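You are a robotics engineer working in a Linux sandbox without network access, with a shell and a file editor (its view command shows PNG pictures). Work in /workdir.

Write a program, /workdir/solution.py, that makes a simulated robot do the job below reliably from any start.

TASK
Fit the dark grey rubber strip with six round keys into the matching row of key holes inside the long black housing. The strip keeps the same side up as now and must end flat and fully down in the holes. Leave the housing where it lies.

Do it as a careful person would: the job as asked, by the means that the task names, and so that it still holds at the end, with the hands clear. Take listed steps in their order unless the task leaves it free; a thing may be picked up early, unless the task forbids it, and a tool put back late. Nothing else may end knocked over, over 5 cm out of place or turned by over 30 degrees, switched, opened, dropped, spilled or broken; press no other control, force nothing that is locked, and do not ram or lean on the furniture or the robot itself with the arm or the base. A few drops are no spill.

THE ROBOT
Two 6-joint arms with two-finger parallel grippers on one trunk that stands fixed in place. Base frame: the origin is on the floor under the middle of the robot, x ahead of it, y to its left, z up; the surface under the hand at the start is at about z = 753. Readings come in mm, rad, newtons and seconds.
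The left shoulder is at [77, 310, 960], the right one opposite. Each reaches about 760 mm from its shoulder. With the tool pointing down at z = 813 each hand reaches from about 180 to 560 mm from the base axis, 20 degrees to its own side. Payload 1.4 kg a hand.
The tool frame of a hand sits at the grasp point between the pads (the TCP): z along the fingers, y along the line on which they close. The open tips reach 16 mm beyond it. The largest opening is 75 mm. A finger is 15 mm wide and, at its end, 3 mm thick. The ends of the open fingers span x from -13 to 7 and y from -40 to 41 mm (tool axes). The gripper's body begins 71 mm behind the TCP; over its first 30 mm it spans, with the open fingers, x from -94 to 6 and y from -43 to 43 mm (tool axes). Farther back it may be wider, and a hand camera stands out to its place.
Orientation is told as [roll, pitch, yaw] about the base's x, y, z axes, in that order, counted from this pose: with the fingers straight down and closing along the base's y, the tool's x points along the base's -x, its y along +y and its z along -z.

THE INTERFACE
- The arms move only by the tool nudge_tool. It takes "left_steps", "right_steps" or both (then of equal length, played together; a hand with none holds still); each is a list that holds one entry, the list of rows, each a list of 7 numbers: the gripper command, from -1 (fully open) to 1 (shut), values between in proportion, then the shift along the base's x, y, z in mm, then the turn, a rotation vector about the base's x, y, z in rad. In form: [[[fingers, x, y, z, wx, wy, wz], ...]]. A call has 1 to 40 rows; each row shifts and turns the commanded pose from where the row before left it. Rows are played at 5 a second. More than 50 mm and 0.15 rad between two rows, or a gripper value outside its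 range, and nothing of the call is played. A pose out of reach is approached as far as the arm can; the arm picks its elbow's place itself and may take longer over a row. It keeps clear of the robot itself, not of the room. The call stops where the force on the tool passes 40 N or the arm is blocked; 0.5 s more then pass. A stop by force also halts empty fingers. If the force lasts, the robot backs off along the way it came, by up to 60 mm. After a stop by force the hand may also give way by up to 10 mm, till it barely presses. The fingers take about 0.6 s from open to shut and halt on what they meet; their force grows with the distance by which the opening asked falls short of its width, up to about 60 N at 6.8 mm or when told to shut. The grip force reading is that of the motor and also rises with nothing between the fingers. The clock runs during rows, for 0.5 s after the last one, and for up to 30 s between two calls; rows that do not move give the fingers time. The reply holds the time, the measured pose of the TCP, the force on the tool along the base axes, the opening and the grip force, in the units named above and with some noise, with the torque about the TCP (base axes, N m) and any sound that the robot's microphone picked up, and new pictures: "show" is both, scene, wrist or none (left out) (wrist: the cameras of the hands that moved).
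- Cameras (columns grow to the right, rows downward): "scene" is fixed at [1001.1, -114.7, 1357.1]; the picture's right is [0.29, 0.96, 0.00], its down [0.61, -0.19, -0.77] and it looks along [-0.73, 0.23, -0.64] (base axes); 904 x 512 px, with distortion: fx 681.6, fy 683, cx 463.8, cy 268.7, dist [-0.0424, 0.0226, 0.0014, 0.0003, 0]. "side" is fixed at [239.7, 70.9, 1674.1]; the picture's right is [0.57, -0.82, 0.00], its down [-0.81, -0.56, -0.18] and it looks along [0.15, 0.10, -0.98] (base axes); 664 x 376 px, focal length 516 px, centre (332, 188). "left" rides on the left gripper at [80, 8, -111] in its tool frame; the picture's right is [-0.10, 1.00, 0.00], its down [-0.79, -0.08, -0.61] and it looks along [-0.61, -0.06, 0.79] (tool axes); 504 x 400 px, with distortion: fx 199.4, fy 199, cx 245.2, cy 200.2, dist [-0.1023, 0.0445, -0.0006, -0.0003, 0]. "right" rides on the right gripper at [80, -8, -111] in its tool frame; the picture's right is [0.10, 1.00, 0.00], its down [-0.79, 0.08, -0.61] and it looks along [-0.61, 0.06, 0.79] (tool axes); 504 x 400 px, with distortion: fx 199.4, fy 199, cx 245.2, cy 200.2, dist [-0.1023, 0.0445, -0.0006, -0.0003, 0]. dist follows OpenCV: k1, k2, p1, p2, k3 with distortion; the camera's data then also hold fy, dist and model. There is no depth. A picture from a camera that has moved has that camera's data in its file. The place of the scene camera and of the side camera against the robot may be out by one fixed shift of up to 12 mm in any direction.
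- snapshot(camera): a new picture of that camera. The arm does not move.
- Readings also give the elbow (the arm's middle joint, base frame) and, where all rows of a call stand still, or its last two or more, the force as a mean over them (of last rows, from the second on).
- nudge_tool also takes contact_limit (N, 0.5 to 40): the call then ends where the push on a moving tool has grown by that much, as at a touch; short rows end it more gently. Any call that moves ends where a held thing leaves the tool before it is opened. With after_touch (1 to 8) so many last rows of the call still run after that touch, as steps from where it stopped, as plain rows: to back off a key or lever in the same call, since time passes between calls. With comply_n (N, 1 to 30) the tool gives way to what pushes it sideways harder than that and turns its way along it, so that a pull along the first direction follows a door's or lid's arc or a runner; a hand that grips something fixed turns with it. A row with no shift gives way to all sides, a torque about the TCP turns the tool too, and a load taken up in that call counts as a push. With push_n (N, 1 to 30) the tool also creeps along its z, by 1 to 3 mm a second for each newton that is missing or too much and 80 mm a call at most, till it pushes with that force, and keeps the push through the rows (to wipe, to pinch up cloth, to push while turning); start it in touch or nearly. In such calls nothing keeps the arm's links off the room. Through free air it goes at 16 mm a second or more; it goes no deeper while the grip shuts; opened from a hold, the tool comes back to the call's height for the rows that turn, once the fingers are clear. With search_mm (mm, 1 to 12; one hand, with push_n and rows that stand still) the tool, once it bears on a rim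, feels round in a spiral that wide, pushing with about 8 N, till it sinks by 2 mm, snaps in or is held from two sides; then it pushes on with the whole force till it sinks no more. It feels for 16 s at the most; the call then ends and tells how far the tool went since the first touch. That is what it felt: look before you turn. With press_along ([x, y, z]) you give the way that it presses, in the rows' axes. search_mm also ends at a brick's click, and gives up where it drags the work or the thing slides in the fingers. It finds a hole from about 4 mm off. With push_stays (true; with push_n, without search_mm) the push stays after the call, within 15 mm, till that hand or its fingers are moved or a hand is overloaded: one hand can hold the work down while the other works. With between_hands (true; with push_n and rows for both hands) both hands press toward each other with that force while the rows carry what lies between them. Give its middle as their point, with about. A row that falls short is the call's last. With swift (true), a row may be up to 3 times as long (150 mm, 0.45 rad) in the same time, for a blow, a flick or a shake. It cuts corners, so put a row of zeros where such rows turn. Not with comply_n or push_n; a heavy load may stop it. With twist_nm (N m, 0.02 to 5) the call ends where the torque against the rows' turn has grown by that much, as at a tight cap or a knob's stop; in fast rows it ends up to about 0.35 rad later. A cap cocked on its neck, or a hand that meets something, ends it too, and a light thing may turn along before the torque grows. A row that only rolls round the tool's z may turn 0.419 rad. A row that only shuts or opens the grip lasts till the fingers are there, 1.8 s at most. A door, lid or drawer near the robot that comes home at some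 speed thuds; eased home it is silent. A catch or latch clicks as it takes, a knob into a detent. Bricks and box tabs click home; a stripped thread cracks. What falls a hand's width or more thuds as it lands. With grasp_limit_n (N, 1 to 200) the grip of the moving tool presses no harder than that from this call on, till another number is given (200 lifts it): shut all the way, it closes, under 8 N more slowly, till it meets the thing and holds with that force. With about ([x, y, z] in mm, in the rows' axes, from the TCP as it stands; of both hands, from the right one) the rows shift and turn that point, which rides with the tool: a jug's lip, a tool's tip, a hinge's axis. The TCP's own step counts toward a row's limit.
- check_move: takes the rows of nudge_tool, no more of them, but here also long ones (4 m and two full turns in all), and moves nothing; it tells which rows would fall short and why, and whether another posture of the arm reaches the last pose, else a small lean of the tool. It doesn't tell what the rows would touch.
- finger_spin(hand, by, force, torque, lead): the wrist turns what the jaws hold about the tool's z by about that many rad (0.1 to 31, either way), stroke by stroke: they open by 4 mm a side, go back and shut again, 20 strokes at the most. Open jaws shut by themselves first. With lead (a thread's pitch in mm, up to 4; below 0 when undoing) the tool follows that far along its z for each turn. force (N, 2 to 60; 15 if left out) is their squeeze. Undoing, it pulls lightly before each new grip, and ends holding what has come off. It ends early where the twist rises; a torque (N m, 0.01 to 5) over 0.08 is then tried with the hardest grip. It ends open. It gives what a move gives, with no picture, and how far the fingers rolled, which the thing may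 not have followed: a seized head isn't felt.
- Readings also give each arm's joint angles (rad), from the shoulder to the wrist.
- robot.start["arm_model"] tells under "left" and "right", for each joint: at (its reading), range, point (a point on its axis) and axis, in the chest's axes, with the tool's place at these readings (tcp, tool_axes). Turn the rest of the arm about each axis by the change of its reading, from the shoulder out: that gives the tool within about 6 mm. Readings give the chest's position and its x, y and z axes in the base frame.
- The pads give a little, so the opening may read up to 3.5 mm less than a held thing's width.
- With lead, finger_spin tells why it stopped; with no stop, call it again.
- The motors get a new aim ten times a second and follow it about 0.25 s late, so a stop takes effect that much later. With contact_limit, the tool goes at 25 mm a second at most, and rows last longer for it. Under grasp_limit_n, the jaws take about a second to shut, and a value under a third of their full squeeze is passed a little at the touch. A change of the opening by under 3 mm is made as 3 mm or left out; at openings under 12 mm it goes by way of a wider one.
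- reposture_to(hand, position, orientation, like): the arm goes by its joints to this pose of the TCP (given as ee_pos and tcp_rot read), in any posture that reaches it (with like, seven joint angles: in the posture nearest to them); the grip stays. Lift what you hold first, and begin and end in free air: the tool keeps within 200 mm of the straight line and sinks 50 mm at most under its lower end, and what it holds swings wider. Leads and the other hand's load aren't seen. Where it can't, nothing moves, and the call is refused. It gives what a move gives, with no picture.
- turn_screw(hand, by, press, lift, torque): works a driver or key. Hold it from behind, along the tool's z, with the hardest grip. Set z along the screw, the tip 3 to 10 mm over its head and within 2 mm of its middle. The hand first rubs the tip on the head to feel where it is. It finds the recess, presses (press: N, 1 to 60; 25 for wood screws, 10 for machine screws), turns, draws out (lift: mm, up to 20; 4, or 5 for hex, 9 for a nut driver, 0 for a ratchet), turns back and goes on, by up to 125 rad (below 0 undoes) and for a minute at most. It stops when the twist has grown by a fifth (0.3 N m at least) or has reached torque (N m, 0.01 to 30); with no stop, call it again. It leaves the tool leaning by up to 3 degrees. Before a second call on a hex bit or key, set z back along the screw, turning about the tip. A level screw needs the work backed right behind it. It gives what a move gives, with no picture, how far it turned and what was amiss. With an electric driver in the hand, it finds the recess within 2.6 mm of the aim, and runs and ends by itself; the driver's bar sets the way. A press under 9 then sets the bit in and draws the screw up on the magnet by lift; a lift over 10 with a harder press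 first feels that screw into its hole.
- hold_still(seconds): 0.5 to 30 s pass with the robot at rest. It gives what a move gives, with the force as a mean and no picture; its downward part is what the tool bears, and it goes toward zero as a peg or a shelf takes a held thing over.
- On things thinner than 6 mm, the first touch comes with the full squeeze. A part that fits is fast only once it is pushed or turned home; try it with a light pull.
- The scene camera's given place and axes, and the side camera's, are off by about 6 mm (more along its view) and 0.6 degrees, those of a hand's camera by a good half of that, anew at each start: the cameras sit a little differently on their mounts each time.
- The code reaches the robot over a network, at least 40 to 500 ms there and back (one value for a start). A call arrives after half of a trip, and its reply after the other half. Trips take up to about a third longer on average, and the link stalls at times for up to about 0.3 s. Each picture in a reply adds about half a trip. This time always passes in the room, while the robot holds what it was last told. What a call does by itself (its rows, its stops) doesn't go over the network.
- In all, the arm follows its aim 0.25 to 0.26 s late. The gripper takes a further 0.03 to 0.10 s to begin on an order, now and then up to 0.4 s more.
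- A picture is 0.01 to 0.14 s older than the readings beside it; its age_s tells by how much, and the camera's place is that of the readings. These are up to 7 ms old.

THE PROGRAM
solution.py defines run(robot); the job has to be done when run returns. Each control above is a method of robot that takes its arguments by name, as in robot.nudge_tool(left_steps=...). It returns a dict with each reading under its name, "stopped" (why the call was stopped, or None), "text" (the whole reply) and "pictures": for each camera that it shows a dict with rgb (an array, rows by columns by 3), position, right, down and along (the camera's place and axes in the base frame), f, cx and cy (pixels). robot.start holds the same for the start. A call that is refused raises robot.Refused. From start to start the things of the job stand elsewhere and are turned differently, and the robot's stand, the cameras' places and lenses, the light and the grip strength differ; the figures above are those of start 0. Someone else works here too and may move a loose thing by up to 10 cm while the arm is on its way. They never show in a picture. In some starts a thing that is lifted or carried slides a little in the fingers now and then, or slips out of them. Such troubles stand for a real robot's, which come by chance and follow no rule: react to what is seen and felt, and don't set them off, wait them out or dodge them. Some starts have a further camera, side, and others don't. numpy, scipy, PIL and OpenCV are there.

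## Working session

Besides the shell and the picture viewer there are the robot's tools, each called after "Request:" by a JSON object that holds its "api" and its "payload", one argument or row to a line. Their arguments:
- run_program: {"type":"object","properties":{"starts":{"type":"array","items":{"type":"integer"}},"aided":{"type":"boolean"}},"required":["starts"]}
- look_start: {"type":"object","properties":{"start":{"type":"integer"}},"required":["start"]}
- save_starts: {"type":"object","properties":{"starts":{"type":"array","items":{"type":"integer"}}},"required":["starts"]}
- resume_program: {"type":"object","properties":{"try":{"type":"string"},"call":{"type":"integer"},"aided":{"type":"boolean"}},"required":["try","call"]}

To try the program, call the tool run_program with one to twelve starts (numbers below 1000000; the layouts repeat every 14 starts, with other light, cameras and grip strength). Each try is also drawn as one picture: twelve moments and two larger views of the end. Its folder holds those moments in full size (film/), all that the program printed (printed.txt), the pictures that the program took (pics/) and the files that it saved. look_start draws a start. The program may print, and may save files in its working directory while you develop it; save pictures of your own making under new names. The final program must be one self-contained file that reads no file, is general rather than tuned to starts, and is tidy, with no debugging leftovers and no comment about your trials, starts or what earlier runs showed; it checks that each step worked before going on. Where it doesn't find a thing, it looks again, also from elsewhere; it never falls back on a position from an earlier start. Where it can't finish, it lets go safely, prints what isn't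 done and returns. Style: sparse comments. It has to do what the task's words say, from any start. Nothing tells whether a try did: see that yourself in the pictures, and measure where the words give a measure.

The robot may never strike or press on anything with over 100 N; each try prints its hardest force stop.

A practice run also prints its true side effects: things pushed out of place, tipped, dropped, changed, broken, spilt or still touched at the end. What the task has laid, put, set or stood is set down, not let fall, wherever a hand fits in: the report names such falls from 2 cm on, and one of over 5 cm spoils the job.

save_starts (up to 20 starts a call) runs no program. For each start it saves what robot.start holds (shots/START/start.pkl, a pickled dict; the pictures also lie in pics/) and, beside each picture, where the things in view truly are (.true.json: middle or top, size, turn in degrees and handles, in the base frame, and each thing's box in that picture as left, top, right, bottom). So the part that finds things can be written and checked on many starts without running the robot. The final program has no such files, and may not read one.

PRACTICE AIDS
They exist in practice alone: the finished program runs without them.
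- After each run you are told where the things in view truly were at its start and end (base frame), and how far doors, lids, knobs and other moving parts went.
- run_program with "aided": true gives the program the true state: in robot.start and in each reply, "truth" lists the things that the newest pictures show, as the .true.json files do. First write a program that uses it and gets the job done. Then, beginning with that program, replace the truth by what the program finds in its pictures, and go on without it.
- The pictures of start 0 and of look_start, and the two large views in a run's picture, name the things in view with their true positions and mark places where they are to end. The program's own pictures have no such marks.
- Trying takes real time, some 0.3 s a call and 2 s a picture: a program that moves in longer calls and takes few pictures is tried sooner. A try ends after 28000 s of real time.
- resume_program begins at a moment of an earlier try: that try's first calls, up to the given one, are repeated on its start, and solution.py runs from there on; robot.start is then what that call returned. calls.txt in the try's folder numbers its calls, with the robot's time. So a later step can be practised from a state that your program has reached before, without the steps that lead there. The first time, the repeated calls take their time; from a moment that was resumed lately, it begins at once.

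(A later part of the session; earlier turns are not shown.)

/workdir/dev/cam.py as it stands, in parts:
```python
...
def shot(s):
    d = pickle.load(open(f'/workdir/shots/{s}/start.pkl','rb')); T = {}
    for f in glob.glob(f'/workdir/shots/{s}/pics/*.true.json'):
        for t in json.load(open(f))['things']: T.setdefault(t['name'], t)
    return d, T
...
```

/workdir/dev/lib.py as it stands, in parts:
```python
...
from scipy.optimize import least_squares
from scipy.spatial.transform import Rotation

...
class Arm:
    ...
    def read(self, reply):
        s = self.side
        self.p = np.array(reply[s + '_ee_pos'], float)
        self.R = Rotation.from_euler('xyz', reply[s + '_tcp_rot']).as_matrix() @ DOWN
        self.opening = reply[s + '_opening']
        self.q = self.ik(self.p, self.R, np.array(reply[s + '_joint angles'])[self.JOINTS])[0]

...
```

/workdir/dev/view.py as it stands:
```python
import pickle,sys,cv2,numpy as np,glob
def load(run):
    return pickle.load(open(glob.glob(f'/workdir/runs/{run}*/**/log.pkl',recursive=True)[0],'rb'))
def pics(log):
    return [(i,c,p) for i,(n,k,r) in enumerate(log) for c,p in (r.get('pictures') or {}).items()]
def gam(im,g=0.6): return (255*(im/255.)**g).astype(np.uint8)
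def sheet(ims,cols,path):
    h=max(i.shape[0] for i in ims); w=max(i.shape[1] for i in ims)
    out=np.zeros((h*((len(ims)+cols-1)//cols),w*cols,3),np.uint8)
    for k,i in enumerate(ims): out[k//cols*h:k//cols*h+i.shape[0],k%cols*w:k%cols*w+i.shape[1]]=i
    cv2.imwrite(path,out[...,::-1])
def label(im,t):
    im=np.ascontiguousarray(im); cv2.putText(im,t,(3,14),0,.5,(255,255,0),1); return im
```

View /tmp/a.png

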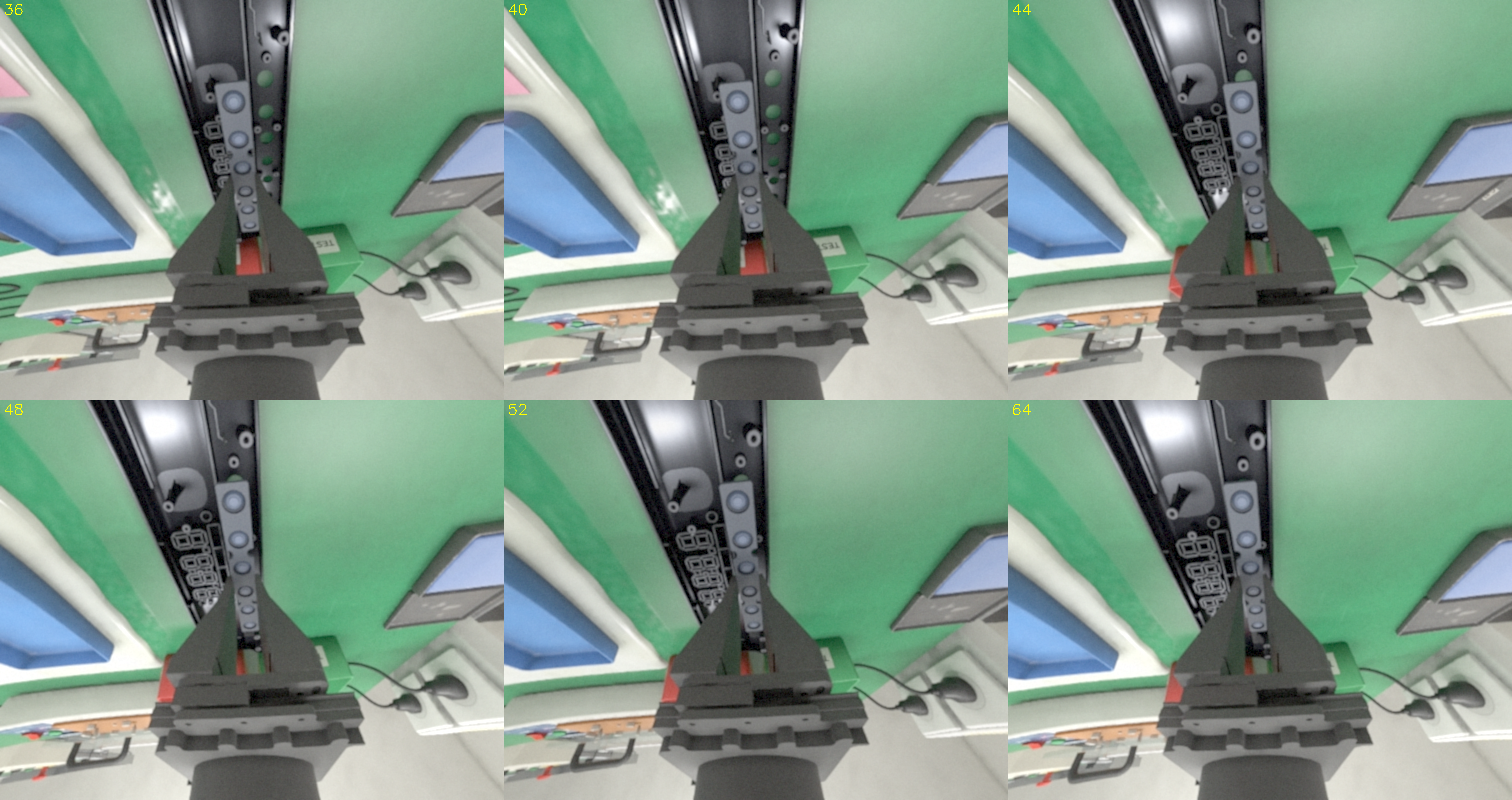

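```bash
mkdir -p /workdir/src && cd /workdir/src && cat > a_base.py <<'EOF'
"""Fits the six-key rubber strip into the key holes of the black housing."""
import cv2
import numpy as np
from scipy import ndimage
from scipy.optimize import least_squares
from scipy.spatial.transform import Rotation

norm = np.linalg.norm
EX, EY, EZ = np.eye(3)
DOWN = np.diag([-1.0, 1.0, -1.0])
TABLE = 753.0

# The parts' round marks in mm: x along the row, y toward the housing's near wall, z up.
ROW = np.array([-56.4, -33.7, -11.6, 11.6, 33.7, 56.4])
POSTS = [(-69.4, 0.4, 6.4), (69.8, 0.3, 6.3), (-23.6, -7.6, 6.2), (-23.6, 6.9, 6.3), (23.5, -7.6, 6.2),
         (23.4, 6.9, 6.2), (-36.2, -34.3, 6.5), (1.2, -34.4, 6.3), (37.7, -34.4, 6.1), (-108.8, -35.3, 22.4),
         (-57.5, -35.3, 22.4), (108.4, -38.6, 20.1), (-110.8, 6.5, 19.5), (-80.6, 6.4, 21.4), (80.1, 4.4, 21.4)]
HOLES = [-56.25, -33.7, -11.7, 11.3, 33.65, 56.7]
STRIP = [('key', x * EX) for x in ROW]
HOUSING = [('hole', x * EX) for x in HOLES] + [('post', np.array(p)) for p in POSTS]
PROFILES = {'key': ([0, 2.6, 4.05, 5.0, 5.4], [1, 1, -1, -1, 0], 6.4),
            'hole': ([0, 5.4, 5.8], [1, 1, 0], 8.0),
            'post': ([0, 0.9, 1.2, 2.45, 2.75], [0, 0, 1, 1, 0], 3.8)}


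class Trouble(Exception):
    pass


def rot(vector):
    return cv2.Rodrigues(np.asarray(vector, float))[0]


def log(R):
    return Rotation.from_matrix(R).as_rotvec()


def heading(R, near=0.0):
    """Direction of the x axis, give or take half turns."""
    return near + (np.arctan2(R[1, 0], R[0, 0]) - near + np.pi / 2) % np.pi - np.pi / 2


class Pose:
    def __init__(self, p, R=np.eye(3)):
        self.p, self.R = np.asarray(p, float), R

    def __matmul__(self, other):
        if isinstance(other, Pose):
            return Pose(self @ other.p, self.R @ other.R)
        return np.asarray(other, float) @ self.R.T + self.p

    def __add__(self, shift):
        return Pose(self.p + shift, self.R)

    @property
    def inv(self):
        return Pose(-self.p @ self.R, self.R.T)


HALF_TURN = Pose([0, 0, 0], rot(EZ * np.pi))

EOF
cat > b_vision.py <<'EOF'

class View:
    """A picture with its camera; finds the parts by their round marks."""

    def __init__(self, picture, correction=Pose([0, 0, 0])):
        u, _, v = np.linalg.svd(np.array([picture['right'], picture['down'], picture['along']], float).T)
        self.pose = correction @ Pose(picture['position'], u @ v)
        self.focus = np.array([picture['f'], picture.get('fy', picture['f'])])
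        self.centre = np.array([picture['cx'], picture['cy']])
        self.dist = picture.get('dist', [0] * 5)
        rgb = np.asarray(picture['rgb'], np.float32)
        self.size = np.array(rgb.shape[1::-1])
        self.grey = np.sqrt(rgb.mean(2) + 4)
        self.green = (rgb[..., 1] - (rgb[..., 0] + rgb[..., 2]) / 2) / np.sqrt(rgb.mean(2) + 10)

    def project(self, points):
        local = self.pose.inv @ points
        depth = np.maximum(local[..., 2], 1.0)
        x, y = local[..., 0] / depth, local[..., 1] / depth
        k1, k2, p1, p2, k3 = self.dist
        r = x * x + y * y
        gain = 1 + r * (k1 + r * (k2 + r * k3))
        return np.stack([x * gain + 2 * p1 * x * y + p2 * (r + 2 * x * x),
                         y * gain + 2 * p2 * x * y + p1 * (r + 2 * y * y)], -1) * self.focus + self.centre

    def sample(self, image, points):
        uv = np.clip(self.project(points), -10, 5000).astype(np.float32)
        return cv2.remap(image, uv[..., 0], uv[..., 1], cv2.INTER_CUBIC, borderMode=cv2.BORDER_REPLICATE)

    def response(self, kind, plane, reach, pitch):
        """How well a mark matches at each place of a plane; gives the map and the places."""
        radii, shades, size = PROFILES[kind]
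        n = int(size / pitch)
        offsets = np.arange(-n, n + 1) * pitch
        mark = np.interp(np.hypot(*np.meshgrid(offsets, offsets)), radii, shades).astype(np.float32)
        mark = cv2.GaussianBlur(mark, (0, 0), 0.7 / pitch)
        xs, ys = [np.arange(-k, k + 1) * pitch for k in (np.broadcast_to(reach, 2) / pitch).astype(int) + n]
        places = plane @ np.stack(np.broadcast_arrays(xs[None], ys[:, None], 0.0), -1)
        patch = self.sample(self.green if kind == 'hole' else self.grey, places)
        match = cv2.matchTemplate(patch - patch.mean(), mark, cv2.TM_CCOEFF_NORMED)
        places = places[n:-n, n:-n]
        uv = self.project(places)
        valid = ((uv > 3) & (uv < self.size - 4)).all(-1)
        if kind != 'post':
            valid &= (self.sample(self.green, places) > GREEN) == (kind == 'hole')
        return match * valid, places

    def spot(self, kind, plane, reach):
        match, places = self.response(kind, plane, reach, 0.25)
        j, i = np.unravel_index(match.argmax(), match.shape)
        if match[j, i] < 0.6 or not (0 < i < match.shape[1] - 1 and 0 < j < match.shape[0] - 1):
            return None
        shift = [(c - a) / (2 * (2 * b - a - c) + 1e-9) for a, b, c in (match[j, i - 1:i + 2], match[j - 1:j + 2, i])]
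        return self.project(places[j, i] + plane.R[:, :2] @ shift * 0.25), match[j, i]

    def solve(self, marks, pixels, guess, prior, give):
        """The pose that puts these marks on these pixels, turned from the prior as far as `give` allows."""
        def pose(x):
            return guess @ Pose(x[:3], rot(x[3:]))

        def misses(x):
            return np.r_[(self.project(pose(x) @ marks) - pixels).ravel() / 0.2, log(prior.T @ pose(x).R) / give]

        def robust(z):
            rho = np.array([np.log1p(z / 4) * 4, 1 / (1 + z / 4), -0.25 / (1 + z / 4) ** 2])
            rho[:, -3:] = [z[-3:], [1] * 3, [0] * 3]
            return rho

        scale = [1, 1, 1, 0.01, 0.01, 0.01]
        x = least_squares(misses, np.zeros(6), loss='soft_l1', x_scale=scale, max_nfev=20).x
        best = least_squares(misses, x, loss=robust, x_scale=scale, max_nfev=20)
        return pose(best.x), norm(best.fun[:-3].reshape(-1, 2), axis=1) * 0.2

    def fit(self, model, guess, give, reach=0.0, prior=None):
        """Fits a part that lies within `reach` of the guess. The result carries a score."""
        prior = guess.R if prior is None else prior
        if reach:
            votes = sum(ndimage.maximum_filter(np.maximum(self.response(kind, guess @ Pose(mark), reach, 0.5)[0], 0.4), 7)
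                        for kind, mark in model)
            j, i = np.unravel_index(ndimage.gaussian_filter(votes, 2, mode='nearest').argmax(), votes.shape)
            guess = guess @ Pose([(i - len(votes) // 2) * 0.5, (j - len(votes) // 2) * 0.5, 0])
        for window in (3.5, 2.0, 1.5):
            seen = [(mark, *hit) for kind, mark in model if (hit := self.spot(kind, guess @ Pose(mark), window))]
            if len(seen) < 4:
                return None
            marks, pixels, quality = map(np.array, zip(*seen))
            guess, misses = self.solve(marks, pixels, guess, prior, np.array(give))
        guess.marks, guess.score = marks[misses < 0.8], quality[misses < 0.8].sum()
        guess.misses = misses  # dev
        return guess if len(guess.marks) >= 4 else None

    def rows(self, kind, plane, reach):
        """The likeliest rows of six marks about a plane."""
        match, places = self.response(kind, plane, reach, 0.8)
        peaks = (match == ndimage.maximum_filter(match, 11)) & (match > 0.45)
        order = np.argsort(-match[peaks])[:200]
        points, weights = places[peaks][order], match[peaks][order]
        a, b = np.triu_indices(len(points), 1)
        spans, chains = points[b] - points[a], []
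        for first, last in [(0, 5), (0, 4), (1, 5), (0, 3), (1, 4), (2, 5)]:
            length = ROW[last] - ROW[first]
            fits = np.abs(norm(spans, axis=1) / length - 1) < 0.15
            chains.append(points[a[fits], None] + spans[fits, None] * ((ROW - ROW[first]) / length)[:, None])
        chains = np.concatenate(chains)
        if not len(chains):
            return
        gaps, nearest = cKDTree(points).query(chains)
        scores = (weights[nearest] * np.clip(1.3 - gaps / 3, 0, 1)).sum(1)
        for _ in range(4):
            k = scores.argmax()
            if scores[k] < 2.2:
                return
            along, hit = (chains[k, -1] - chains[k, 0]) @ plane.R, gaps[k] < 3
            guess = Pose(chains[k].mean(0), plane.R @ rot(EZ * np.arctan2(along[1], along[0])))
            yield self.solve(np.outer(ROW[hit], EX), self.project(points[nearest[k, hit]]), guess, guess.R,
                             np.array([0.02, 0.05, 1]))[0], guess.R
            scores[norm(chains.mean(1) - guess.p, axis=1) < 6] = 0

    def find_strip(self, plane, reach):
        fits = [self.fit(STRIP, guess, (0.02, 0.05, 1), prior=R) for guess, R in self.rows('key', plane, reach)]
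        return max((f for f in fits if f and len(f.marks) >= 5), key=lambda f: f.score, default=None)

    def find_housing(self, plane, reach):
        fits = [self.fit(HOUSING, guess @ end, (0.05, 0.05, 1), prior=R @ end.R)
                for guess, R in self.rows('hole', plane, reach) for end in (Pose([0, 0, 0]), HALF_TURN)]
        return max((f for f in fits if f and len(f.marks) >= 5), key=lambda f: f.score, default=None)

EOF
sed -i 's/^from scipy.spatial.transform import Rotation/from scipy.spatial import cKDTree\nfrom scipy.spatial.transform import Rotation/; s/^TABLE = 753.0/TABLE = 753.0\nGREEN = 0.8/' a_base.py
cat > /workdir/dev/L.py <<'EOF'
import glob
for _f in ('a_base','b_vision'): exec(open(f'/workdir/src/{_f}.py').read())
from view import *
from cam import shot
np.set_printoptions(precision=2,suppress=True,linewidth=220)
def eul(R): return np.degrees(Rotation.from_matrix(R).as_euler('xyz'))
EOF
cd ../dev; cat > t3.py <<'EOF'
from L import *
import time
t=time.time(); out={}
for s in range(60):
    d,T=shot(s); S=T['silicone key strip']; H=T['key holes']; line=f'{s:2d} '
    for c in('scene','side','left','right'):
        v=View(d['pictures'][c]); pl=Pose([430,20,761])
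        a=v.find_strip(pl,(220,280)); b=v.find_housing(pl,(220,280))
        def f(x,t,yaw,mod):
            if x is None: return '   --      '
            e=norm((x.p-t)[:2]); dy=(eul(x.R)[2]-yaw+mod/2)%mod-mod/2
            return f'{len(x.marks):2d}/{e:3.0f}/{dy:4.0f}'
        line+=' | '+f(a,S['centre'],S['yaw'],180)+' '+f(b,H['top'],H['yaw'],360)
    print(line)
print(time.time()-t)
EOF
python t3.py
```

```text
 0  |  6/ 10/  -1 13/  8/  -0 |  6/  6/   0 19/  5/   0 |    --          --       |  6/ 18/  -2 18/ 16/  -2
 1  |  6/ 13/  -0 17/  9/   1 |  6/  9/  -0 21/  8/   0 |  6/ 21/  -5 13/ 31/  -5 |  6/ 23/   6 20/ 10/   7
 2  |  6/  6/   0 16/ 15/  -0 |  6/  6/  -1 14/  6/   0 |  6/  7/   1 16/ 10/   2 |  6/ 13/  -8 20/  9/  -5
 3  |  6/  8/   0 19/  4/   1 |  6/  4/  -0 15/  3/   0 |    --       16/ 10/   3 |  6/ 23/   4 19/ 16/   4
 4  |  6/  8/  -2 15/  4/  -1 |  6/  8/  -0 19/  9/  -0 |  6/ 10/   1 17/ 18/   1 |    --       19/  3/  -1
 5  |  6/ 29/  -1 17/ 19/   0 |  6/ 16/   0 15/ 16/   1 |  6/  7/   5  5/282/   2 |    --       18/ 26/   3
 6  |  6/ 11/   1 18/  9/   0 |  5/ 12/   0 17/ 10/   0 |  6/ 21/  -1  5/162/ -12 |    --       20/ 15/   0
 7  |  5/ 20/   1 13/ 15/  -0 |  6/  8/  -1 17/  8/  -0 |    --       16/  8/  -0 |  6/  6/  -2 17/  6/  -1
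 8  |  6/ 13/  -1 21/ 15/  -0 |  6/  6/   1 20/  9/  -0 |  6/ 10/   1 15/ 10/   0 |  6/ 10/  -0 13/  7/  -0
 9  |  6/  1/   2 11/ 17/   0 |  6/  9/   0 21/ 12/   0 |  6/ 25/   2 17/ 28/   1 |  6/ 18/   2 15/ 14/   4
10  |  6/ 16/   1 17/  6/   0 |    --       19/ 13/   0 |  6/ 11/  -2    --       |    --       20/ 11/  -7
11  |  6/ 19/  -0 15/  6/   0 |  6/ 15/   0 19/ 14/  -0 |  6/ 16/  -1 17/ 23/  -2 |  6/  8/   0 20/  3/   0
12  |  6/ 16/  -0 18/ 17/   0 |  6/ 16/   0 20/ 16/   0 |    --          --       |    --       13/ 20/   1
13  |  6/ 27/   1 15/ 13/  -0 |    --       13/  7/  -0 |  6/  6/  -2 14/ 10/  -3 |  6/  7/   1 17/  4/  -1
14  |  6/  8/  -0 19/ 15/   0 |  6/  7/  -0 19/  6/  -0 |    --          --       |    --       15/ 16/  -2
15  |  6/  6/  -1 20/ 14/   1 |  6/ 16/  -0 19/ 15/   0 |  6/ 12/  -6 16/ 24/  -5 |  6/ 29/   6 18/ 17/   7
16  |  6/ 11/   0 15/  7/   0 |  6/  4/  -0  7/  5/   0 |  6/ 12/   1 13/ 17/   2 |  5/ 13/  -7 20/ 12/  -5
17  |  6/ 34/   0 21/ 19/   0 |  6/ 18/  -1 13/ 18/   0 |    --       14/ 39/   3 |    --       17/ 25/   4
18  |  6/ 18/  -2 15/ 18/  -2 |  6/  3/  -1 20/  4/  -1 |    --       20/ 18/   1 |    --       19/  2/  -1
19  |  6/ 19/  -1 18/  8/  -1 |  6/  7/   0 18/  6/  -1 |  5/ 22/   4  7/298/-179 |  5/ 23/   2 19/ 25/   2
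20  |  6/  5/   0 15/ 12/   0 |  6/ 10/  -0 16/ 11/   0 |  6/ 22/  -1 14/ 24/  -0 |    --       20/ 10/   0
21  |  6/ 27/   0 20/ 25/  -0 |  6/ 15/  -1 21/ 16/   0 |    --       16/  3/  -0 |  5/ 10/  -1 17/  8/  -1
22  |  6/  8/   0 16/  8/  -0 |    --       19/  7/  -0 |  6/  8/   2 15/  9/   1 |  6/  6/  -0 13/  5/  -0
23  |  6/  3/   2 18/ 13/   1 |  6/  4/   0 21/  6/   0 |  6/ 21/   1 17/ 25/   1 |  6/ 19/   2 17/ 14/   3
24  |  6/ 20/   1 15/ 20/   0 |  5/  4/  -1 20/  5/   1 |  6/ 17/  -1    --       |    --       13/ 16/  -7
25  |  6/ 22/  -1 14/  7/  -0 |  6/ 13/   1 21/ 12/  -0 |  6/ 23/  -1 15/ 26/  -2 |  6/  7/   0 20/  4/   0
26  |  6/ 25/  -1 15/ 18/  -0 |  6/ 14/   1 18/ 13/   0 |    --        5/209/ 148 |    --       13/ 17/   0
27  |  6/ 19/   1 17/ 13/   0 |  6/  9/   0 20/  9/  -0 |  6/  9/  -3 17/  2/  -4 |  6/ 10/   1 19/  6/  -1
28  |  6/ 17/  -0 19/ 30/   1 |  6/ 14/  -0 19/ 15/  -0 |    --          --       |    --       19/ 19/  -2
29  |  6/  9/  -1 20/  4/   0 |  6/ 11/  -0 17/ 12/   0 |  6/ 17/  -5 16/ 24/  -5 |  5/ 43/   6 17/ 11/   7
30  |  6/ 17/   0 13/ 18/  -0 |  6/ 16/  -0 16/ 15/   1 |    --          --       |  5/  9/  -7 19/ 11/  -5
31  |  6/ 15/  -2 18/ 12/   0 |  6/  4/  -1 20/  3/   0 |    --          --       |  6/ 31/   4 17/ 23/   4
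32  |  5/ 42/  -3    --       |  6/ 11/   0 20/ 11/  -0 |    --        8/ 76/ 158 |    --       15/  3/  -2
33  |  6/ 11/  -1 21/ 10/   0 |  6/  6/   1 20/  6/   1 |    --        5/287/-178 |  6/ 20/   4    --      
34  |  6/ 12/  -0 16/  4/   0 |  6/ 13/   0 16/ 14/  -0 |  5/ 30/  -2  5/307/ 174 |    --       17/ 19/   0
35  |  5/ 29/   0 16/ 23/   0 |  6/  9/  -1 19/  8/   0 |    --          --       |  6/ 10/  -1 16/ 15/  -1
36  |  6/ 16/  -1 15/  6/  -1 |  6/  7/   1 19/  6/  -0 |    --        6/362/  -8 |    --       19/  5/  -0
37  |  6/ 17/   1 14/  7/   1 |  6/  1/   0 19/  1/   1 |  6/ 13/   2  6/367/-176 |  6/ 14/   2 16/  9/   4
38  |  6/ 26/   1 17/ 14/  -0 |  6/ 12/  -1 19/ 12/  -1 |  5/ 15/  -1  6/304/ -12 |    --       21/  9/  -8
39  |  6/ 28/   0 16/ 23/   0 |  6/  3/   0 21/  4/  -0 |  6/ 28/  -1 16/ 31/  -2 |  6/  7/   1  6/ 31/ 174
40  |  6/  6/   2 21/  7/   1 |  6/ 13/   0 20/ 14/   0 |    --       15/ 23/   4 |  5/ 25/   1 10/ 17/   0
41  |  6/  9/   1 20/ 13/  -1 |  5/ 13/   1 21/ 15/  -0 |  6/ 15/  -3 15/ 13/  -4 |  6/ 12/   1 20/ 12/  -1
42  |  6/  8/   1 18/  1/   1 |  6/ 13/   1 19/ 14/   1 |    --          --       |    --       17/ 12/  -2
43  |  6/ 15/  -2 16/ 20/  -0 |  6/ 11/  -0 21/ 10/   0 |  6/ 19/  -5 15/ 27/  -5 |  6/ 32/   6 14/ 17/   7
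44  |  6/ 12/   0 20/ 16/   0 |  6/  7/  -0 18/  5/   1 |  6/  2/   0  8/ 95/-178 |  6/ 12/  -9 15/  6/  -5
45  |  6/ 10/   0 18/  4/   0 |  6/  2/   0 16/  2/   0 |  6/  7/   2 12/  8/   2 |  6/ 28/   4 15/ 19/   4
46  |  6/  9/  -1 16/  3/  -1 |  6/ 13/   0 18/ 14/  -0 |  6/ 12/   1 17/ 20/   1 |    --       19/  3/  -1
47  |  6/ 39/  -2 19/ 34/  -0 |  6/  4/   0 18/  5/  -1 |    --        6/298/-178 |  6/ 20/   4 16/ 21/   2
48  |  6/  8/   1 21/ 12/   1 |  6/ 11/   1 19/  9/   0 |  6/ 25/  -1 15/ 25/  -1 |    --       13/ 16/   0
49  |  6/ 17/  -1    --       |  6/  6/  -1 15/  7/   0 |    --       15/  7/  -1 |    --       20/ 19/  -2
50  |  6/  5/  -2 19/ 14/   0 |  6/ 11/   0 19/ 13/  -0 |  6/ 14/   2 15/ 13/   1 |    --       19/  4/  -0
51  |  6/  3/   1 14/ 11/   1 |  6/  9/   0 21/ 10/   0 |  6/ 26/   2 19/ 31/   1 |  5/ 33/   2 19/  7/   3
52  |  6/ 17/   0 21/ 18/  -0 |    --       18/ 12/   0 |  5/ 19/   0    --       |    --       18/ 10/  -7
53  |  6/  7/   1 19/  6/  -0 |  6/ 12/   0 15/ 13/  -0 |  6/ 10/  -1 20/ 15/  -2 |  6/  9/  -0 19/  5/   0
54  |  6/ 19/   2 19/  5/   0 |  6/  9/   1 20/ 11/   1 |  6/ 10/   3  8/  8/   1 |  6/  2/   1 17/ 17/   0
55  |  6/ 23/  -0 21/ 23/  -0 |  6/ 10/   1 21/ 10/  -0 |  6/  5/  -3 16/  9/  -4 |  6/ 11/   1 20/  9/  -1
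56  |  6/ 16/  -1 16/  4/   0 |  6/ 12/   0 21/ 12/   0 |    --        7/111/-175 |    --          --      
57  |  6/  2/   1 18/ 11/   0 |  6/  5/  -0 21/  6/   1 |    --       16/ 25/  -6 |  6/ 28/   6 18/ 20/   7
58  |  6/  8/  -0 20/  3/   0 |  6/ 16/  -1 18/ 15/   0 |  6/ 12/   1  7/110/ 175 |  6/ 14/  -7 20/  8/  -5
59  |  6/ 30/   1 14/ 17/   1 |  6/  6/  -0 21/  6/   1 |    --       17/ 10/   3 |  6/ 23/   4 16/ 14/   4
285.5698335170746
```

```bash
cd /workdir/dev; cat e7.py; cat ../runs/012_start11/log.txt | head -70 | cut -c1-200; cat reach.py
```

```text
def run(robot):
    rng = np.random.default_rng(1); out = []
    for side, p0 in (('left', [420, 20, 850.]), ('right', [440, -60, 850.])):
        A = Arm(robot, side); R = hand_axes(0, .2); p0 = np.array(p0)
        if side == 'left': Arm(robot, 'right').move(np.array([260, -400, 980.]), hand_axes(0))
        A.move(p0, R); q0 = A.ik(p0, R)[0]; qc = A.ik(*A.aim)[0]
        for mode, n in (('fast', 1), ('slow', 5)):
            for k in range(45):
                new = q0 + rng.uniform(-1, 1, 6) * A.band * 2.2 if k % 3 == 0 else qc + np.sign(new - old) * rng.uniform(0, .004, 6)
                if k % 3 == 0: old = qc
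                p, Q = A.fk(new)[:2]; sh, w = (p - A.aim[0]) / n, log(Q @ A.aim[1].T) / n
                qb = A.q; r = robot.nudge_tool(**{side + '_steps': [[[-1, *sh, *w]] * n]}); A.read(r); A.aim = p, Q; q1 = A.q
                if k % 5 == 0: A.read(robot.hold_still(seconds=1.5))
                out.append((side, mode, k, new - qc, q1 - qb, new - q1, A.q - q1)); qc = new
        A.move(np.array([260, 400 if side == 'left' else -400, 980.]), hand_axes(0))
    pickle.dump(out, open('out.pkl', 'wb'))
[221] TEXT right hand out of reach, approached as far as the arm can: row 12 (row 12: joint 4 at its end (1 is at the shoulder); short by 5.0 mm and 0.0 rad)
from base import *
import json,glob
for s in range(14):
    d=pickle.load(open(f'../shots/{s}/start.pkl','rb'))
    T={t['name']:t for t in json.load(open(f'../shots/{s}/pics/000_scene.true.json'))['things']}
    out=f'{s:2d} '
    for side in ['left','right']:
        k=Kin(d,side)
        for n in ['silicone key strip','key holes']:
            t=T[n]; c=np.array(t.get('centre',t.get('top')),float); y=np.radians((t['yaw']+90)%180-90)
            c[2]=770
            res=[]
            for tilt in [0,10,20,30]:
                q,e=k.ik(c,tool(y,np.radians(tilt)))
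                res.append('%4.2f'%q[2] if e<1 else '  - ')
            out+=f'| {side[0]} {n[:3]} '+' '.join(res)
    print(out)
print(k.rng, k.at)
```

```bash
cd /workdir/dev; python reach.py; python -c "
import pickle,numpy as np
np.set_printoptions(precision=1,suppress=True,linewidth=220)
o=pickle.load(open('../runs/012_start11/out.pkl','rb')) if __import__('os').path.exists('../runs/012_start11/out.pkl') else None
for r in o[:24]+o[45:69]: print(r[1],r[2],'cmd',r[3]*1e3,'mov',r[4]*1e3,'lag',r[5]*1e3, 'creep',np.abs(r[6]).max().round(4))
"
```

```text
 0 | l sil 0.52 0.86 1.05 1.19| l key   -    -    -  0.78| r sil   -    -  0.81 1.24| r key 0.48 0.99 1.28 1.50
 1 | l sil 1.16 1.36 1.52 1.66| l key   -    -  0.73 1.13| r sil 0.50 1.06 1.38 1.63| r key 1.34 1.56 1.75 1.92
 2 | l sil 1.34 1.62 1.85 2.06| l key 0.46 0.92 1.17 1.36| r sil 1.14 1.12 1.07 0.98| r key 1.47 1.70 1.91 2.09
 3 | l sil 1.14 1.39 1.59 1.77| l key   -  0.59 0.96 1.20| r sil   -    -  0.90 1.24| r key 1.06 1.38 1.64 1.86
 4 | l sil 0.89 1.28 1.58 1.82| l key 0.43 1.02 1.34 1.58| r sil   -    -  0.24 0.61| r key 1.27 1.47 1.64 1.79
 5 | l sil 1.31 1.58 1.82 2.02| l key   -    -  0.82 1.16| r sil   -    -    -    - | r key   -  0.68 1.12 1.40
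 6 | l sil 0.66 1.13 1.44 1.69| l key   -  0.49 0.99 1.27| r sil   -    -    -    - | r key   -  0.70 1.13 1.42
 7 | l sil 0.33 0.69 0.85 0.94| l key   -  0.46 0.95 1.21| r sil   -  0.86 1.27 1.56| r key 1.35 1.59 1.80 1.99
 8 | l sil 1.00 1.22 1.39 1.53| l key   -  0.81 1.10 1.30| r sil   -    -  0.82 1.23| r key 1.07 1.39 1.64 1.85
 9 | l sil 0.92 1.29 1.57 1.81| l key   -  0.68 1.08 1.35| r sil 1.06 1.23 1.37 1.49| r key 1.40 1.61 1.80 1.97
10 | l sil 1.30 1.34 1.36 1.36| l key   -  0.67 1.07 1.33| r sil   -    -    -  0.99| r key   -  0.61 1.09 1.39
11 | l sil 1.88 1.99 2.09 2.18| l key 1.01 1.30 1.53 1.73| r sil 0.48 1.04 1.35 1.59| r key 0.84 1.18 1.42 1.62
12 | l sil 0.99 1.19 1.33 1.45| l key   -    -    -  0.56| r sil   -    -  0.86 1.26| r key 0.92 1.23 1.47 1.67
13 | l sil 1.92 2.12 2.31 2.49| l key 0.97 1.25 1.47 1.65| r sil 0.99 0.89 0.74 0.39| r key 1.13 1.40 1.62 1.82
[[-2.58309  3.01942]
 [-1.53589  2.05949]
 [ 0.03491  3.05433]
 [-1.53589  1.53589]
 [ 0.03491  3.10669]
 [-2.05949  2.05949]] [0.78994 0.33737 1.5598  1.24407 1.57481 0.78627]
fast 0 cmd [-3.6 12.8 -5.2 16.4 -4.6 -8.7] mov [-3.4 10.  -5.5  8.2 -1.5 -1.8] lag [ 4.9 13.1 -6.5  7.3 -0.1 -0.6] creep 0.0029
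fast 1 cmd [-3.3  1.6 -2.2  0.1 -3.  -2.2] mov [-0.7  1.2  1.4 -1.6  1.5 -0.6] lag [ 1.  13.5 -9.7  8.2 -1.7 -1.5] creep 0.0
fast 2 cmd [-1.3  3.2 -1.2  1.8 -0.5 -1.6] mov [-0.3  0.1 -0.1  0.  -0.  -0.3] lag [ -0.   16.6 -10.7  10.   -2.2  -2.8] creep 0.0
fast 3 cmd [ -0.5 -44.2  27.4 -18.1   5.5  19.7] mov [-0.4 -6.  13.3 -8.6  1.6 13.2] lag [ -0.2 -21.6   3.4   0.5   1.6   3.6] creep 0.0
fast 4 cmd [-3.8 -2.9  2.2 -1.1  0.6  3.9] mov [ -2.1 -10.6   6.   -0.3  -1.4  -0.6] lag [ -2.  -14.   -0.5  -0.3   3.6   8.1] creep 0.0
fast 5 cmd [-2.1 -0.5  2.5 -3.1  2.5  3.7] mov [-1.  -1.3  3.5 -4.8 -0.1  6.5] lag [ -3.  -13.2  -1.5   1.5   6.2   5.3] creep 0.0022
fast 6 cmd [  3.2  18.6 -16.2  -1.1  -1.4 -11.2] mov [  1.    0.6 -15.5   6.   -0.   -3. ] lag [-1.5  6.3 -4.3 -3.4  3.5 -3.3] creep 0.0
fast 7 cmd [ 2.4  1.  -3.4 -2.  -2.  -3. ] mov [ -0.4   3.2 -10.2   1.8  -1.9  -3.9] lag [ 1.2  4.1  2.6 -7.3  3.4 -2.4] creep 0.0
fast 8 cmd [ 0.6  3.3 -2.7 -3.1 -0.8 -3.2] mov [ 1.1 -1.4  2.  -6.7 -1.7 -5.6] lag [ 0.7  8.9 -2.1 -3.7  4.3 -0. ] creep 0.0
fast 9 cmd [ -0.4 -29.9  21.8  24.5   5.4  -4.7] mov [ 0.2 -1.8 18.6 15.9  8.3 -0.7] lag [  0.1 -19.2   1.1   4.9   1.4  -3.9] creep 0.0
fast 10 cmd [-1.1 -0.   2.6  2.9  3.3 -1.1] mov [0.7 0.1 1.  4.  0.1 1.2] lag [ -1.7 -19.3   2.7   3.8   4.7  -6.3] creep 0.0003
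fast 11 cmd [-0.9 -2.6  3.2  3.9  0.6 -1.9] mov [-2.5 -3.8  1.3  0.3  0.5 -4.7] lag [ -0.  -18.    4.8   7.    4.7  -3.6] creep 0.0
fast 12 cmd [ 13.7  22.1 -16.3 -27.   -6.2  15.8] mov [ 10.4   0.5  -7.1 -15.1  -2.1   9.6] lag [ 3.3  3.5 -4.4 -4.9  0.6  2.7] creep 0.0
fast 13 cmd [ 3.3  3.5 -2.6 -1.  -3.1  0.8] mov [ 5.4  1.  -2.6  0.4  1.8  3.2] lag [ 1.2  6.1 -4.4 -6.3 -4.2  0.3] creep 0.0
fast 14 cmd [ 3.3  0.3 -3.3 -0.7 -1.5  1.3] mov [ 1.7 -0.3 -5.6 -3.4 -3.8  0.5] lag [ 2.7  6.6 -2.1 -3.5 -1.9  1.1] creep 0.0
fast 15 cmd [-10.  -17.8  -1.7   1.2   0.1 -16.4] mov [ -5.8   0.1  -1.8  -0.4  -1.3 -10.8] lag [ -1.5 -11.3  -2.1  -1.9  -0.5  -4.5] creep 0.0008
fast 16 cmd [-0.4 -2.5 -1.5  2.9  2.6 -1.7] mov [ 1.8 -2.7  1.3 -4.6  2.  -1. ] lag [ -3.7 -11.4  -4.    5.    0.2  -5.1] creep 0.0
fast 17 cmd [-3.5 -2.5 -3.2  1.4  2.2 -0.8] mov [-3.1  0.5  0.8 -1.4 -0.2 -1.1] lag [ -4.1 -14.4  -8.1   7.8   2.5  -4.9] creep 0.0
fast 18 cmd [ 9.   8.8 -0.8 -2.6 -4.8 12.3] mov [4.9 0.3 0.3 0.  0.9 4.9] lag [ 0.  -5.9 -9.1  5.1 -3.2  2.6] creep 0.0
fast 19 cmd [ 2.8  0.5 -1.5 -1.7 -2.7  1.8] mov [ 1.1  1.2 -3.7  2.  -0.6  1. ] lag [ 1.7 -6.6 -6.9  1.4 -5.3  3.4] creep 0.0
fast 20 cmd [ 2.3  3.4 -2.9 -1.5 -1.8  1.5] mov [ 0.2 -1.2  1.4 -9.9 -6.   0.9] lag [  3.9  -2.  -11.2   9.9  -1.1   3.9] creep 0.0007
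fast 21 cmd [-20.   -6.2   5.5   9.    5.1  -8.6] mov [-11.7  -0.8  -0.2   8.2  -0.7  -4.6] lag [-4.2 -7.2 -6.3 11.2  4.7  0.1] creep 0.0
fast 22 cmd [-3.9 -3.1  3.2  3.   2.4 -3.7] mov [-4.2  0.2 -3.3 13.9  2.6 -0.8] lag [ -3.9 -10.5   0.1   0.4   4.4  -2.8] creep 0.0
fast 23 cmd [-2.8 -2.   0.3  2.   0.9 -0.5] mov [-2.4 -0.2  2.4 -4.1  0.8 -2.6] lag [ -4.2 -12.3  -2.    6.4   4.5  -0.7] creep 0.0
slow 0 cmd [ -0.8 -15.2   9.5  19.2   8.7  -1.4] mov [-1.6 -3.1 12.6 12.8  0.  -1.8] lag [ -2.2 -11.7  -4.9   6.8   4.4   1. ] creep 0.001
slow 1 cmd [-3.7 -2.5  0.5  0.5  1.9 -0.4] mov [-2.2  1.1 -4.   8.4  0.7 -0.6] lag [ -2.8 -15.4   0.5  -2.1   5.4   0.2] creep 0.0
slow 2 cmd [-2.5 -2.5  0.1  3.2  3.1 -3.7] mov [-1.6 -2.   1.7  0.4  3.7  0.4] lag [ -3.7 -15.9  -1.1   0.7   4.9  -3.9] creep 0.0
slow 3 cmd [ 15.2  22.5  -7.5 -24.3  -8.9  29.3] mov [  7.3   1.8  -4.4 -22.1  -2.8  17.9] lag [ 4.3  4.7 -4.2 -1.5 -1.2  7.4] creep 0.0
slow 4 cmd [ 2.6  3.8 -1.4 -3.  -0.3  0.7] mov [ 2.2 -0.3 -1.1  0.   1.6  2. ] lag [ 4.6  8.8 -4.6 -4.5 -3.1  6.1] creep 0.0
slow 5 cmd [ 1.1  2.2 -2.2 -2.  -1.7  2.3] mov [ 3.2  0.2 -0.2 -1.7 -0.6  1.9] lag [ 2.6 10.9 -6.6 -4.8 -4.1  6.5] creep 0.0005
slow 6 cmd [  1.3 -19.4  30.3   5.8   5.5 -14.5] mov [ 1.4  0.9 13.5  3.  -0.4 -2.4] lag [ 2.3 -9.7 10.7 -2.3  1.7 -5.8] creep 0.0
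slow 7 cmd [ 2.5 -1.   1.6  3.8  2.6 -2.3] mov [ 2.4 -1.1 16.  -1.6  0.9 -0. ] lag [ 2.4 -9.6 -3.7  3.1  3.4 -8.1] creep 0.0
slow 8 cmd [ 0.3 -0.2  0.8  0.6  3.9 -0. ] mov [-0.8 -0.1  0.3 -0.3 -0.3 -1.7] lag [ 3.4 -9.7 -3.1  4.   7.6 -6.4] creep 0.0
slow 9 cmd [-12.8 -21.7 -10.3  -4.6 -10.  -11.4] mov [ -5.8 -14.8  -4.5   2.    0.4 -11.7] lag [ -3.6 -16.6  -8.9  -2.5  -2.8  -6.2] creep 0.0
slow 10 cmd [-1.1 -2.3 -3.2 -1.1 -1.1 -3.3] mov [-1.2 -0.9 -4.7 -0.5 -3.3 -6.8] lag [ -3.5 -18.   -7.4  -3.1  -0.7  -2.7] creep 0.0018
slow 11 cmd [-3.  -0.5 -3.2 -3.3 -0.7 -2.5] mov [ 0.1 -6.5 -4.  -3.7  0.9  0.2] lag [ -5.7 -11.2  -7.2  -1.6  -0.5  -4.5] creep 0.0
slow 12 cmd [ 1.2 13.4  0.7 15.9  6.4 19. ] mov [-1.   1.6 -1.9  8.3 -0.8  5.9] lag [-3.4  0.5 -4.6  6.   6.7  8.7] creep 0.0
slow 13 cmd [0.9 3.1 1.1 3.7 2.1 1.2] mov [ 0.9 -1.4  3.   1.1  5.5  5.1] lag [-3.4  5.  -6.5  8.6  3.3  4.8] creep 0.0
slow 14 cmd [0.7 1.9 1.5 2.5 2.  0.1] mov [-0.5 -0.8  5.6  6.8  0.5  2.9] lag [ -2.2   7.8 -10.7   4.2   4.7   2.1] creep 0.0
slow 15 cmd [  9.1 -16.   10.6   0.9   0.8   2.2] mov [ 3.1  0.9 -2.7  3.6 -1.   1.3] lag [ 3.8 -9.1  2.6  1.5  6.6  3. ] creep 0.0038
slow 16 cmd [ 0.6 -1.8  1.8  2.5  1.5  2.7] mov [ 0.5 -2.1  7.3  1.1 -0.  -0.7] lag [ 2.2 -7.6 -6.7  5.9  5.1  4.7] creep 0.0
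slow 17 cmd [ 0.8 -1.4  2.2  1.7  0.5  3.9] mov [-0.1 -3.   3.5  4.1 -0.6  7.3] lag [ 3.2 -6.1 -8.   3.5  6.1  1.3] creep 0.0
slow 18 cmd [ -3.8  47.9 -22.5  -1.   -3.2   2.4] mov [-1.1 17.3 -6.6 -3.7  0.8 -0.3] lag [  0.4  24.5 -23.9   6.2   2.1   4.1] creep 0.0
slow 19 cmd [-0.8  1.9 -1.5 -2.5 -1.   0.4] mov [-0.1  3.5 -2.1 -1.5 -0.  -0.1] lag [ -0.2  22.9 -23.4   5.1   1.1   4.6] creep 0.0
slow 20 cmd [-1.9  2.6 -1.5 -3.9 -1.6  1.2] mov [-0.9  5.8 -6.9  0.4 -1.   4. ] lag [ -1.2  19.6 -18.    0.8   0.5   1.8] creep 0.0006
slow 21 cmd [  4.7 -25.4  -0.3  -9.5   4.1  -2.1] mov [  1.   -2.2 -12.5  -9.9   2.5  -2. ] lag [ 2.7 -3.9 -5.2  1.   2.1  1.9] creep 0.0
slow 22 cmd [ 2.6 -1.1 -2.8 -0.9  1.3 -2.2] mov [ 1.8  1.1 -5.5  3.5 -1.1  2.6] lag [ 3.5 -6.1 -2.5 -3.4  4.5 -2.9] creep 0.0
slow 23 cmd [ 1.6 -1.4 -3.9 -0.7  2.5 -0.2] mov [  0.5  -1.8   3.  -11.7   1.2  -2.8] lag [ 4.6 -5.7 -9.4  7.6  5.7 -0.2] creep 0.0
```

```bash
cd /workdir/dev; python -c "
from L import *
import matplotlib
" 2>&1 | tail -1; cat > t4.py <<'EOF'
from L import *
ims=[]
for s in range(14):
    im=np.full((440,360,3),255,np.uint8); TT={}
    for k in range(s,60,14): TT.update(shot(k)[1])
    d,T=shot(s); TT.update(T)
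    for n,t in TT.items():
        if 'centre' not in t and 'top' not in t: continue
        c=np.array(t.get('centre',t.get('top')))[:2]; a=np.radians(t.get('yaw',0)); sz=t['size']
        P=np.array([c+rot(EZ*a)[:2,:2]@[i*sz[0]/2,j*sz[1]/2] for i,j in((1,1),(1,-1),(-1,-1),(-1,1))])
        uv=np.c_[(330-P[:,1])*.6,(800-P[:,0])*.6].astype(np.int32)
        top=t.get('foot_top_z',[0,0])[1]
        cv2.polylines(im,[uv],True,(255,0,0) if top>790 else (0,0,255) if 'strip' in n and 'tray' not in n else (0,0,0),1)
        if top>790: cv2.putText(im,f'{top:.0f}',tuple(uv.mean(0).astype(int).tolist()),0,.35,(255,0,0))
    cv2.putText(im,str(s),(5,15),0,.6,(0,0,0)); ims.append(im[:360])
    print(s,np.array(T['silicone key strip']['centre'][:2]),T['silicone key strip']['yaw'],np.array(T['key holes']['top'][:2]),T['key holes']['yaw'])
sheet(ims,5,'/tmp/a.png')
EOF
python t4.py
```

```text
ModuleNotFoundError: No module named 'matplotlib'
0 [497.  40.] 34.0 [507. -85.] -15.0
1 [423.  28.] 18.0 [ 435. -105.] 167.0
2 [392.  53.] -49.0 [392. -78.] 4.0
3 [449.  76.] -167.0 [441. -61.] -171.0
4 [462.  70.] 150.0 [414. -43.] -14.0
5 [428.  99.] 132.0 [499. -22.] 2.0
6 [511. 132.] 0.0 [489.  -9.] 5.0
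7 [477. -11.] -142.0 [420. -88.] 0.0
8 [471.  68.] 28.0 [433. -50.] 9.0
9 [417.   6.] -23.0 [413. -82.] -8.0
10 [473. 105.] -121.0 [487.   2.] 6.0
11 [343. 102.] 25.0 [420.  12.] 0.0
12 [473.  63.] -147.0 [ 493. -117.] 163.0
13 [329. 129.] 134.0 [405. -16.] -177.0
```

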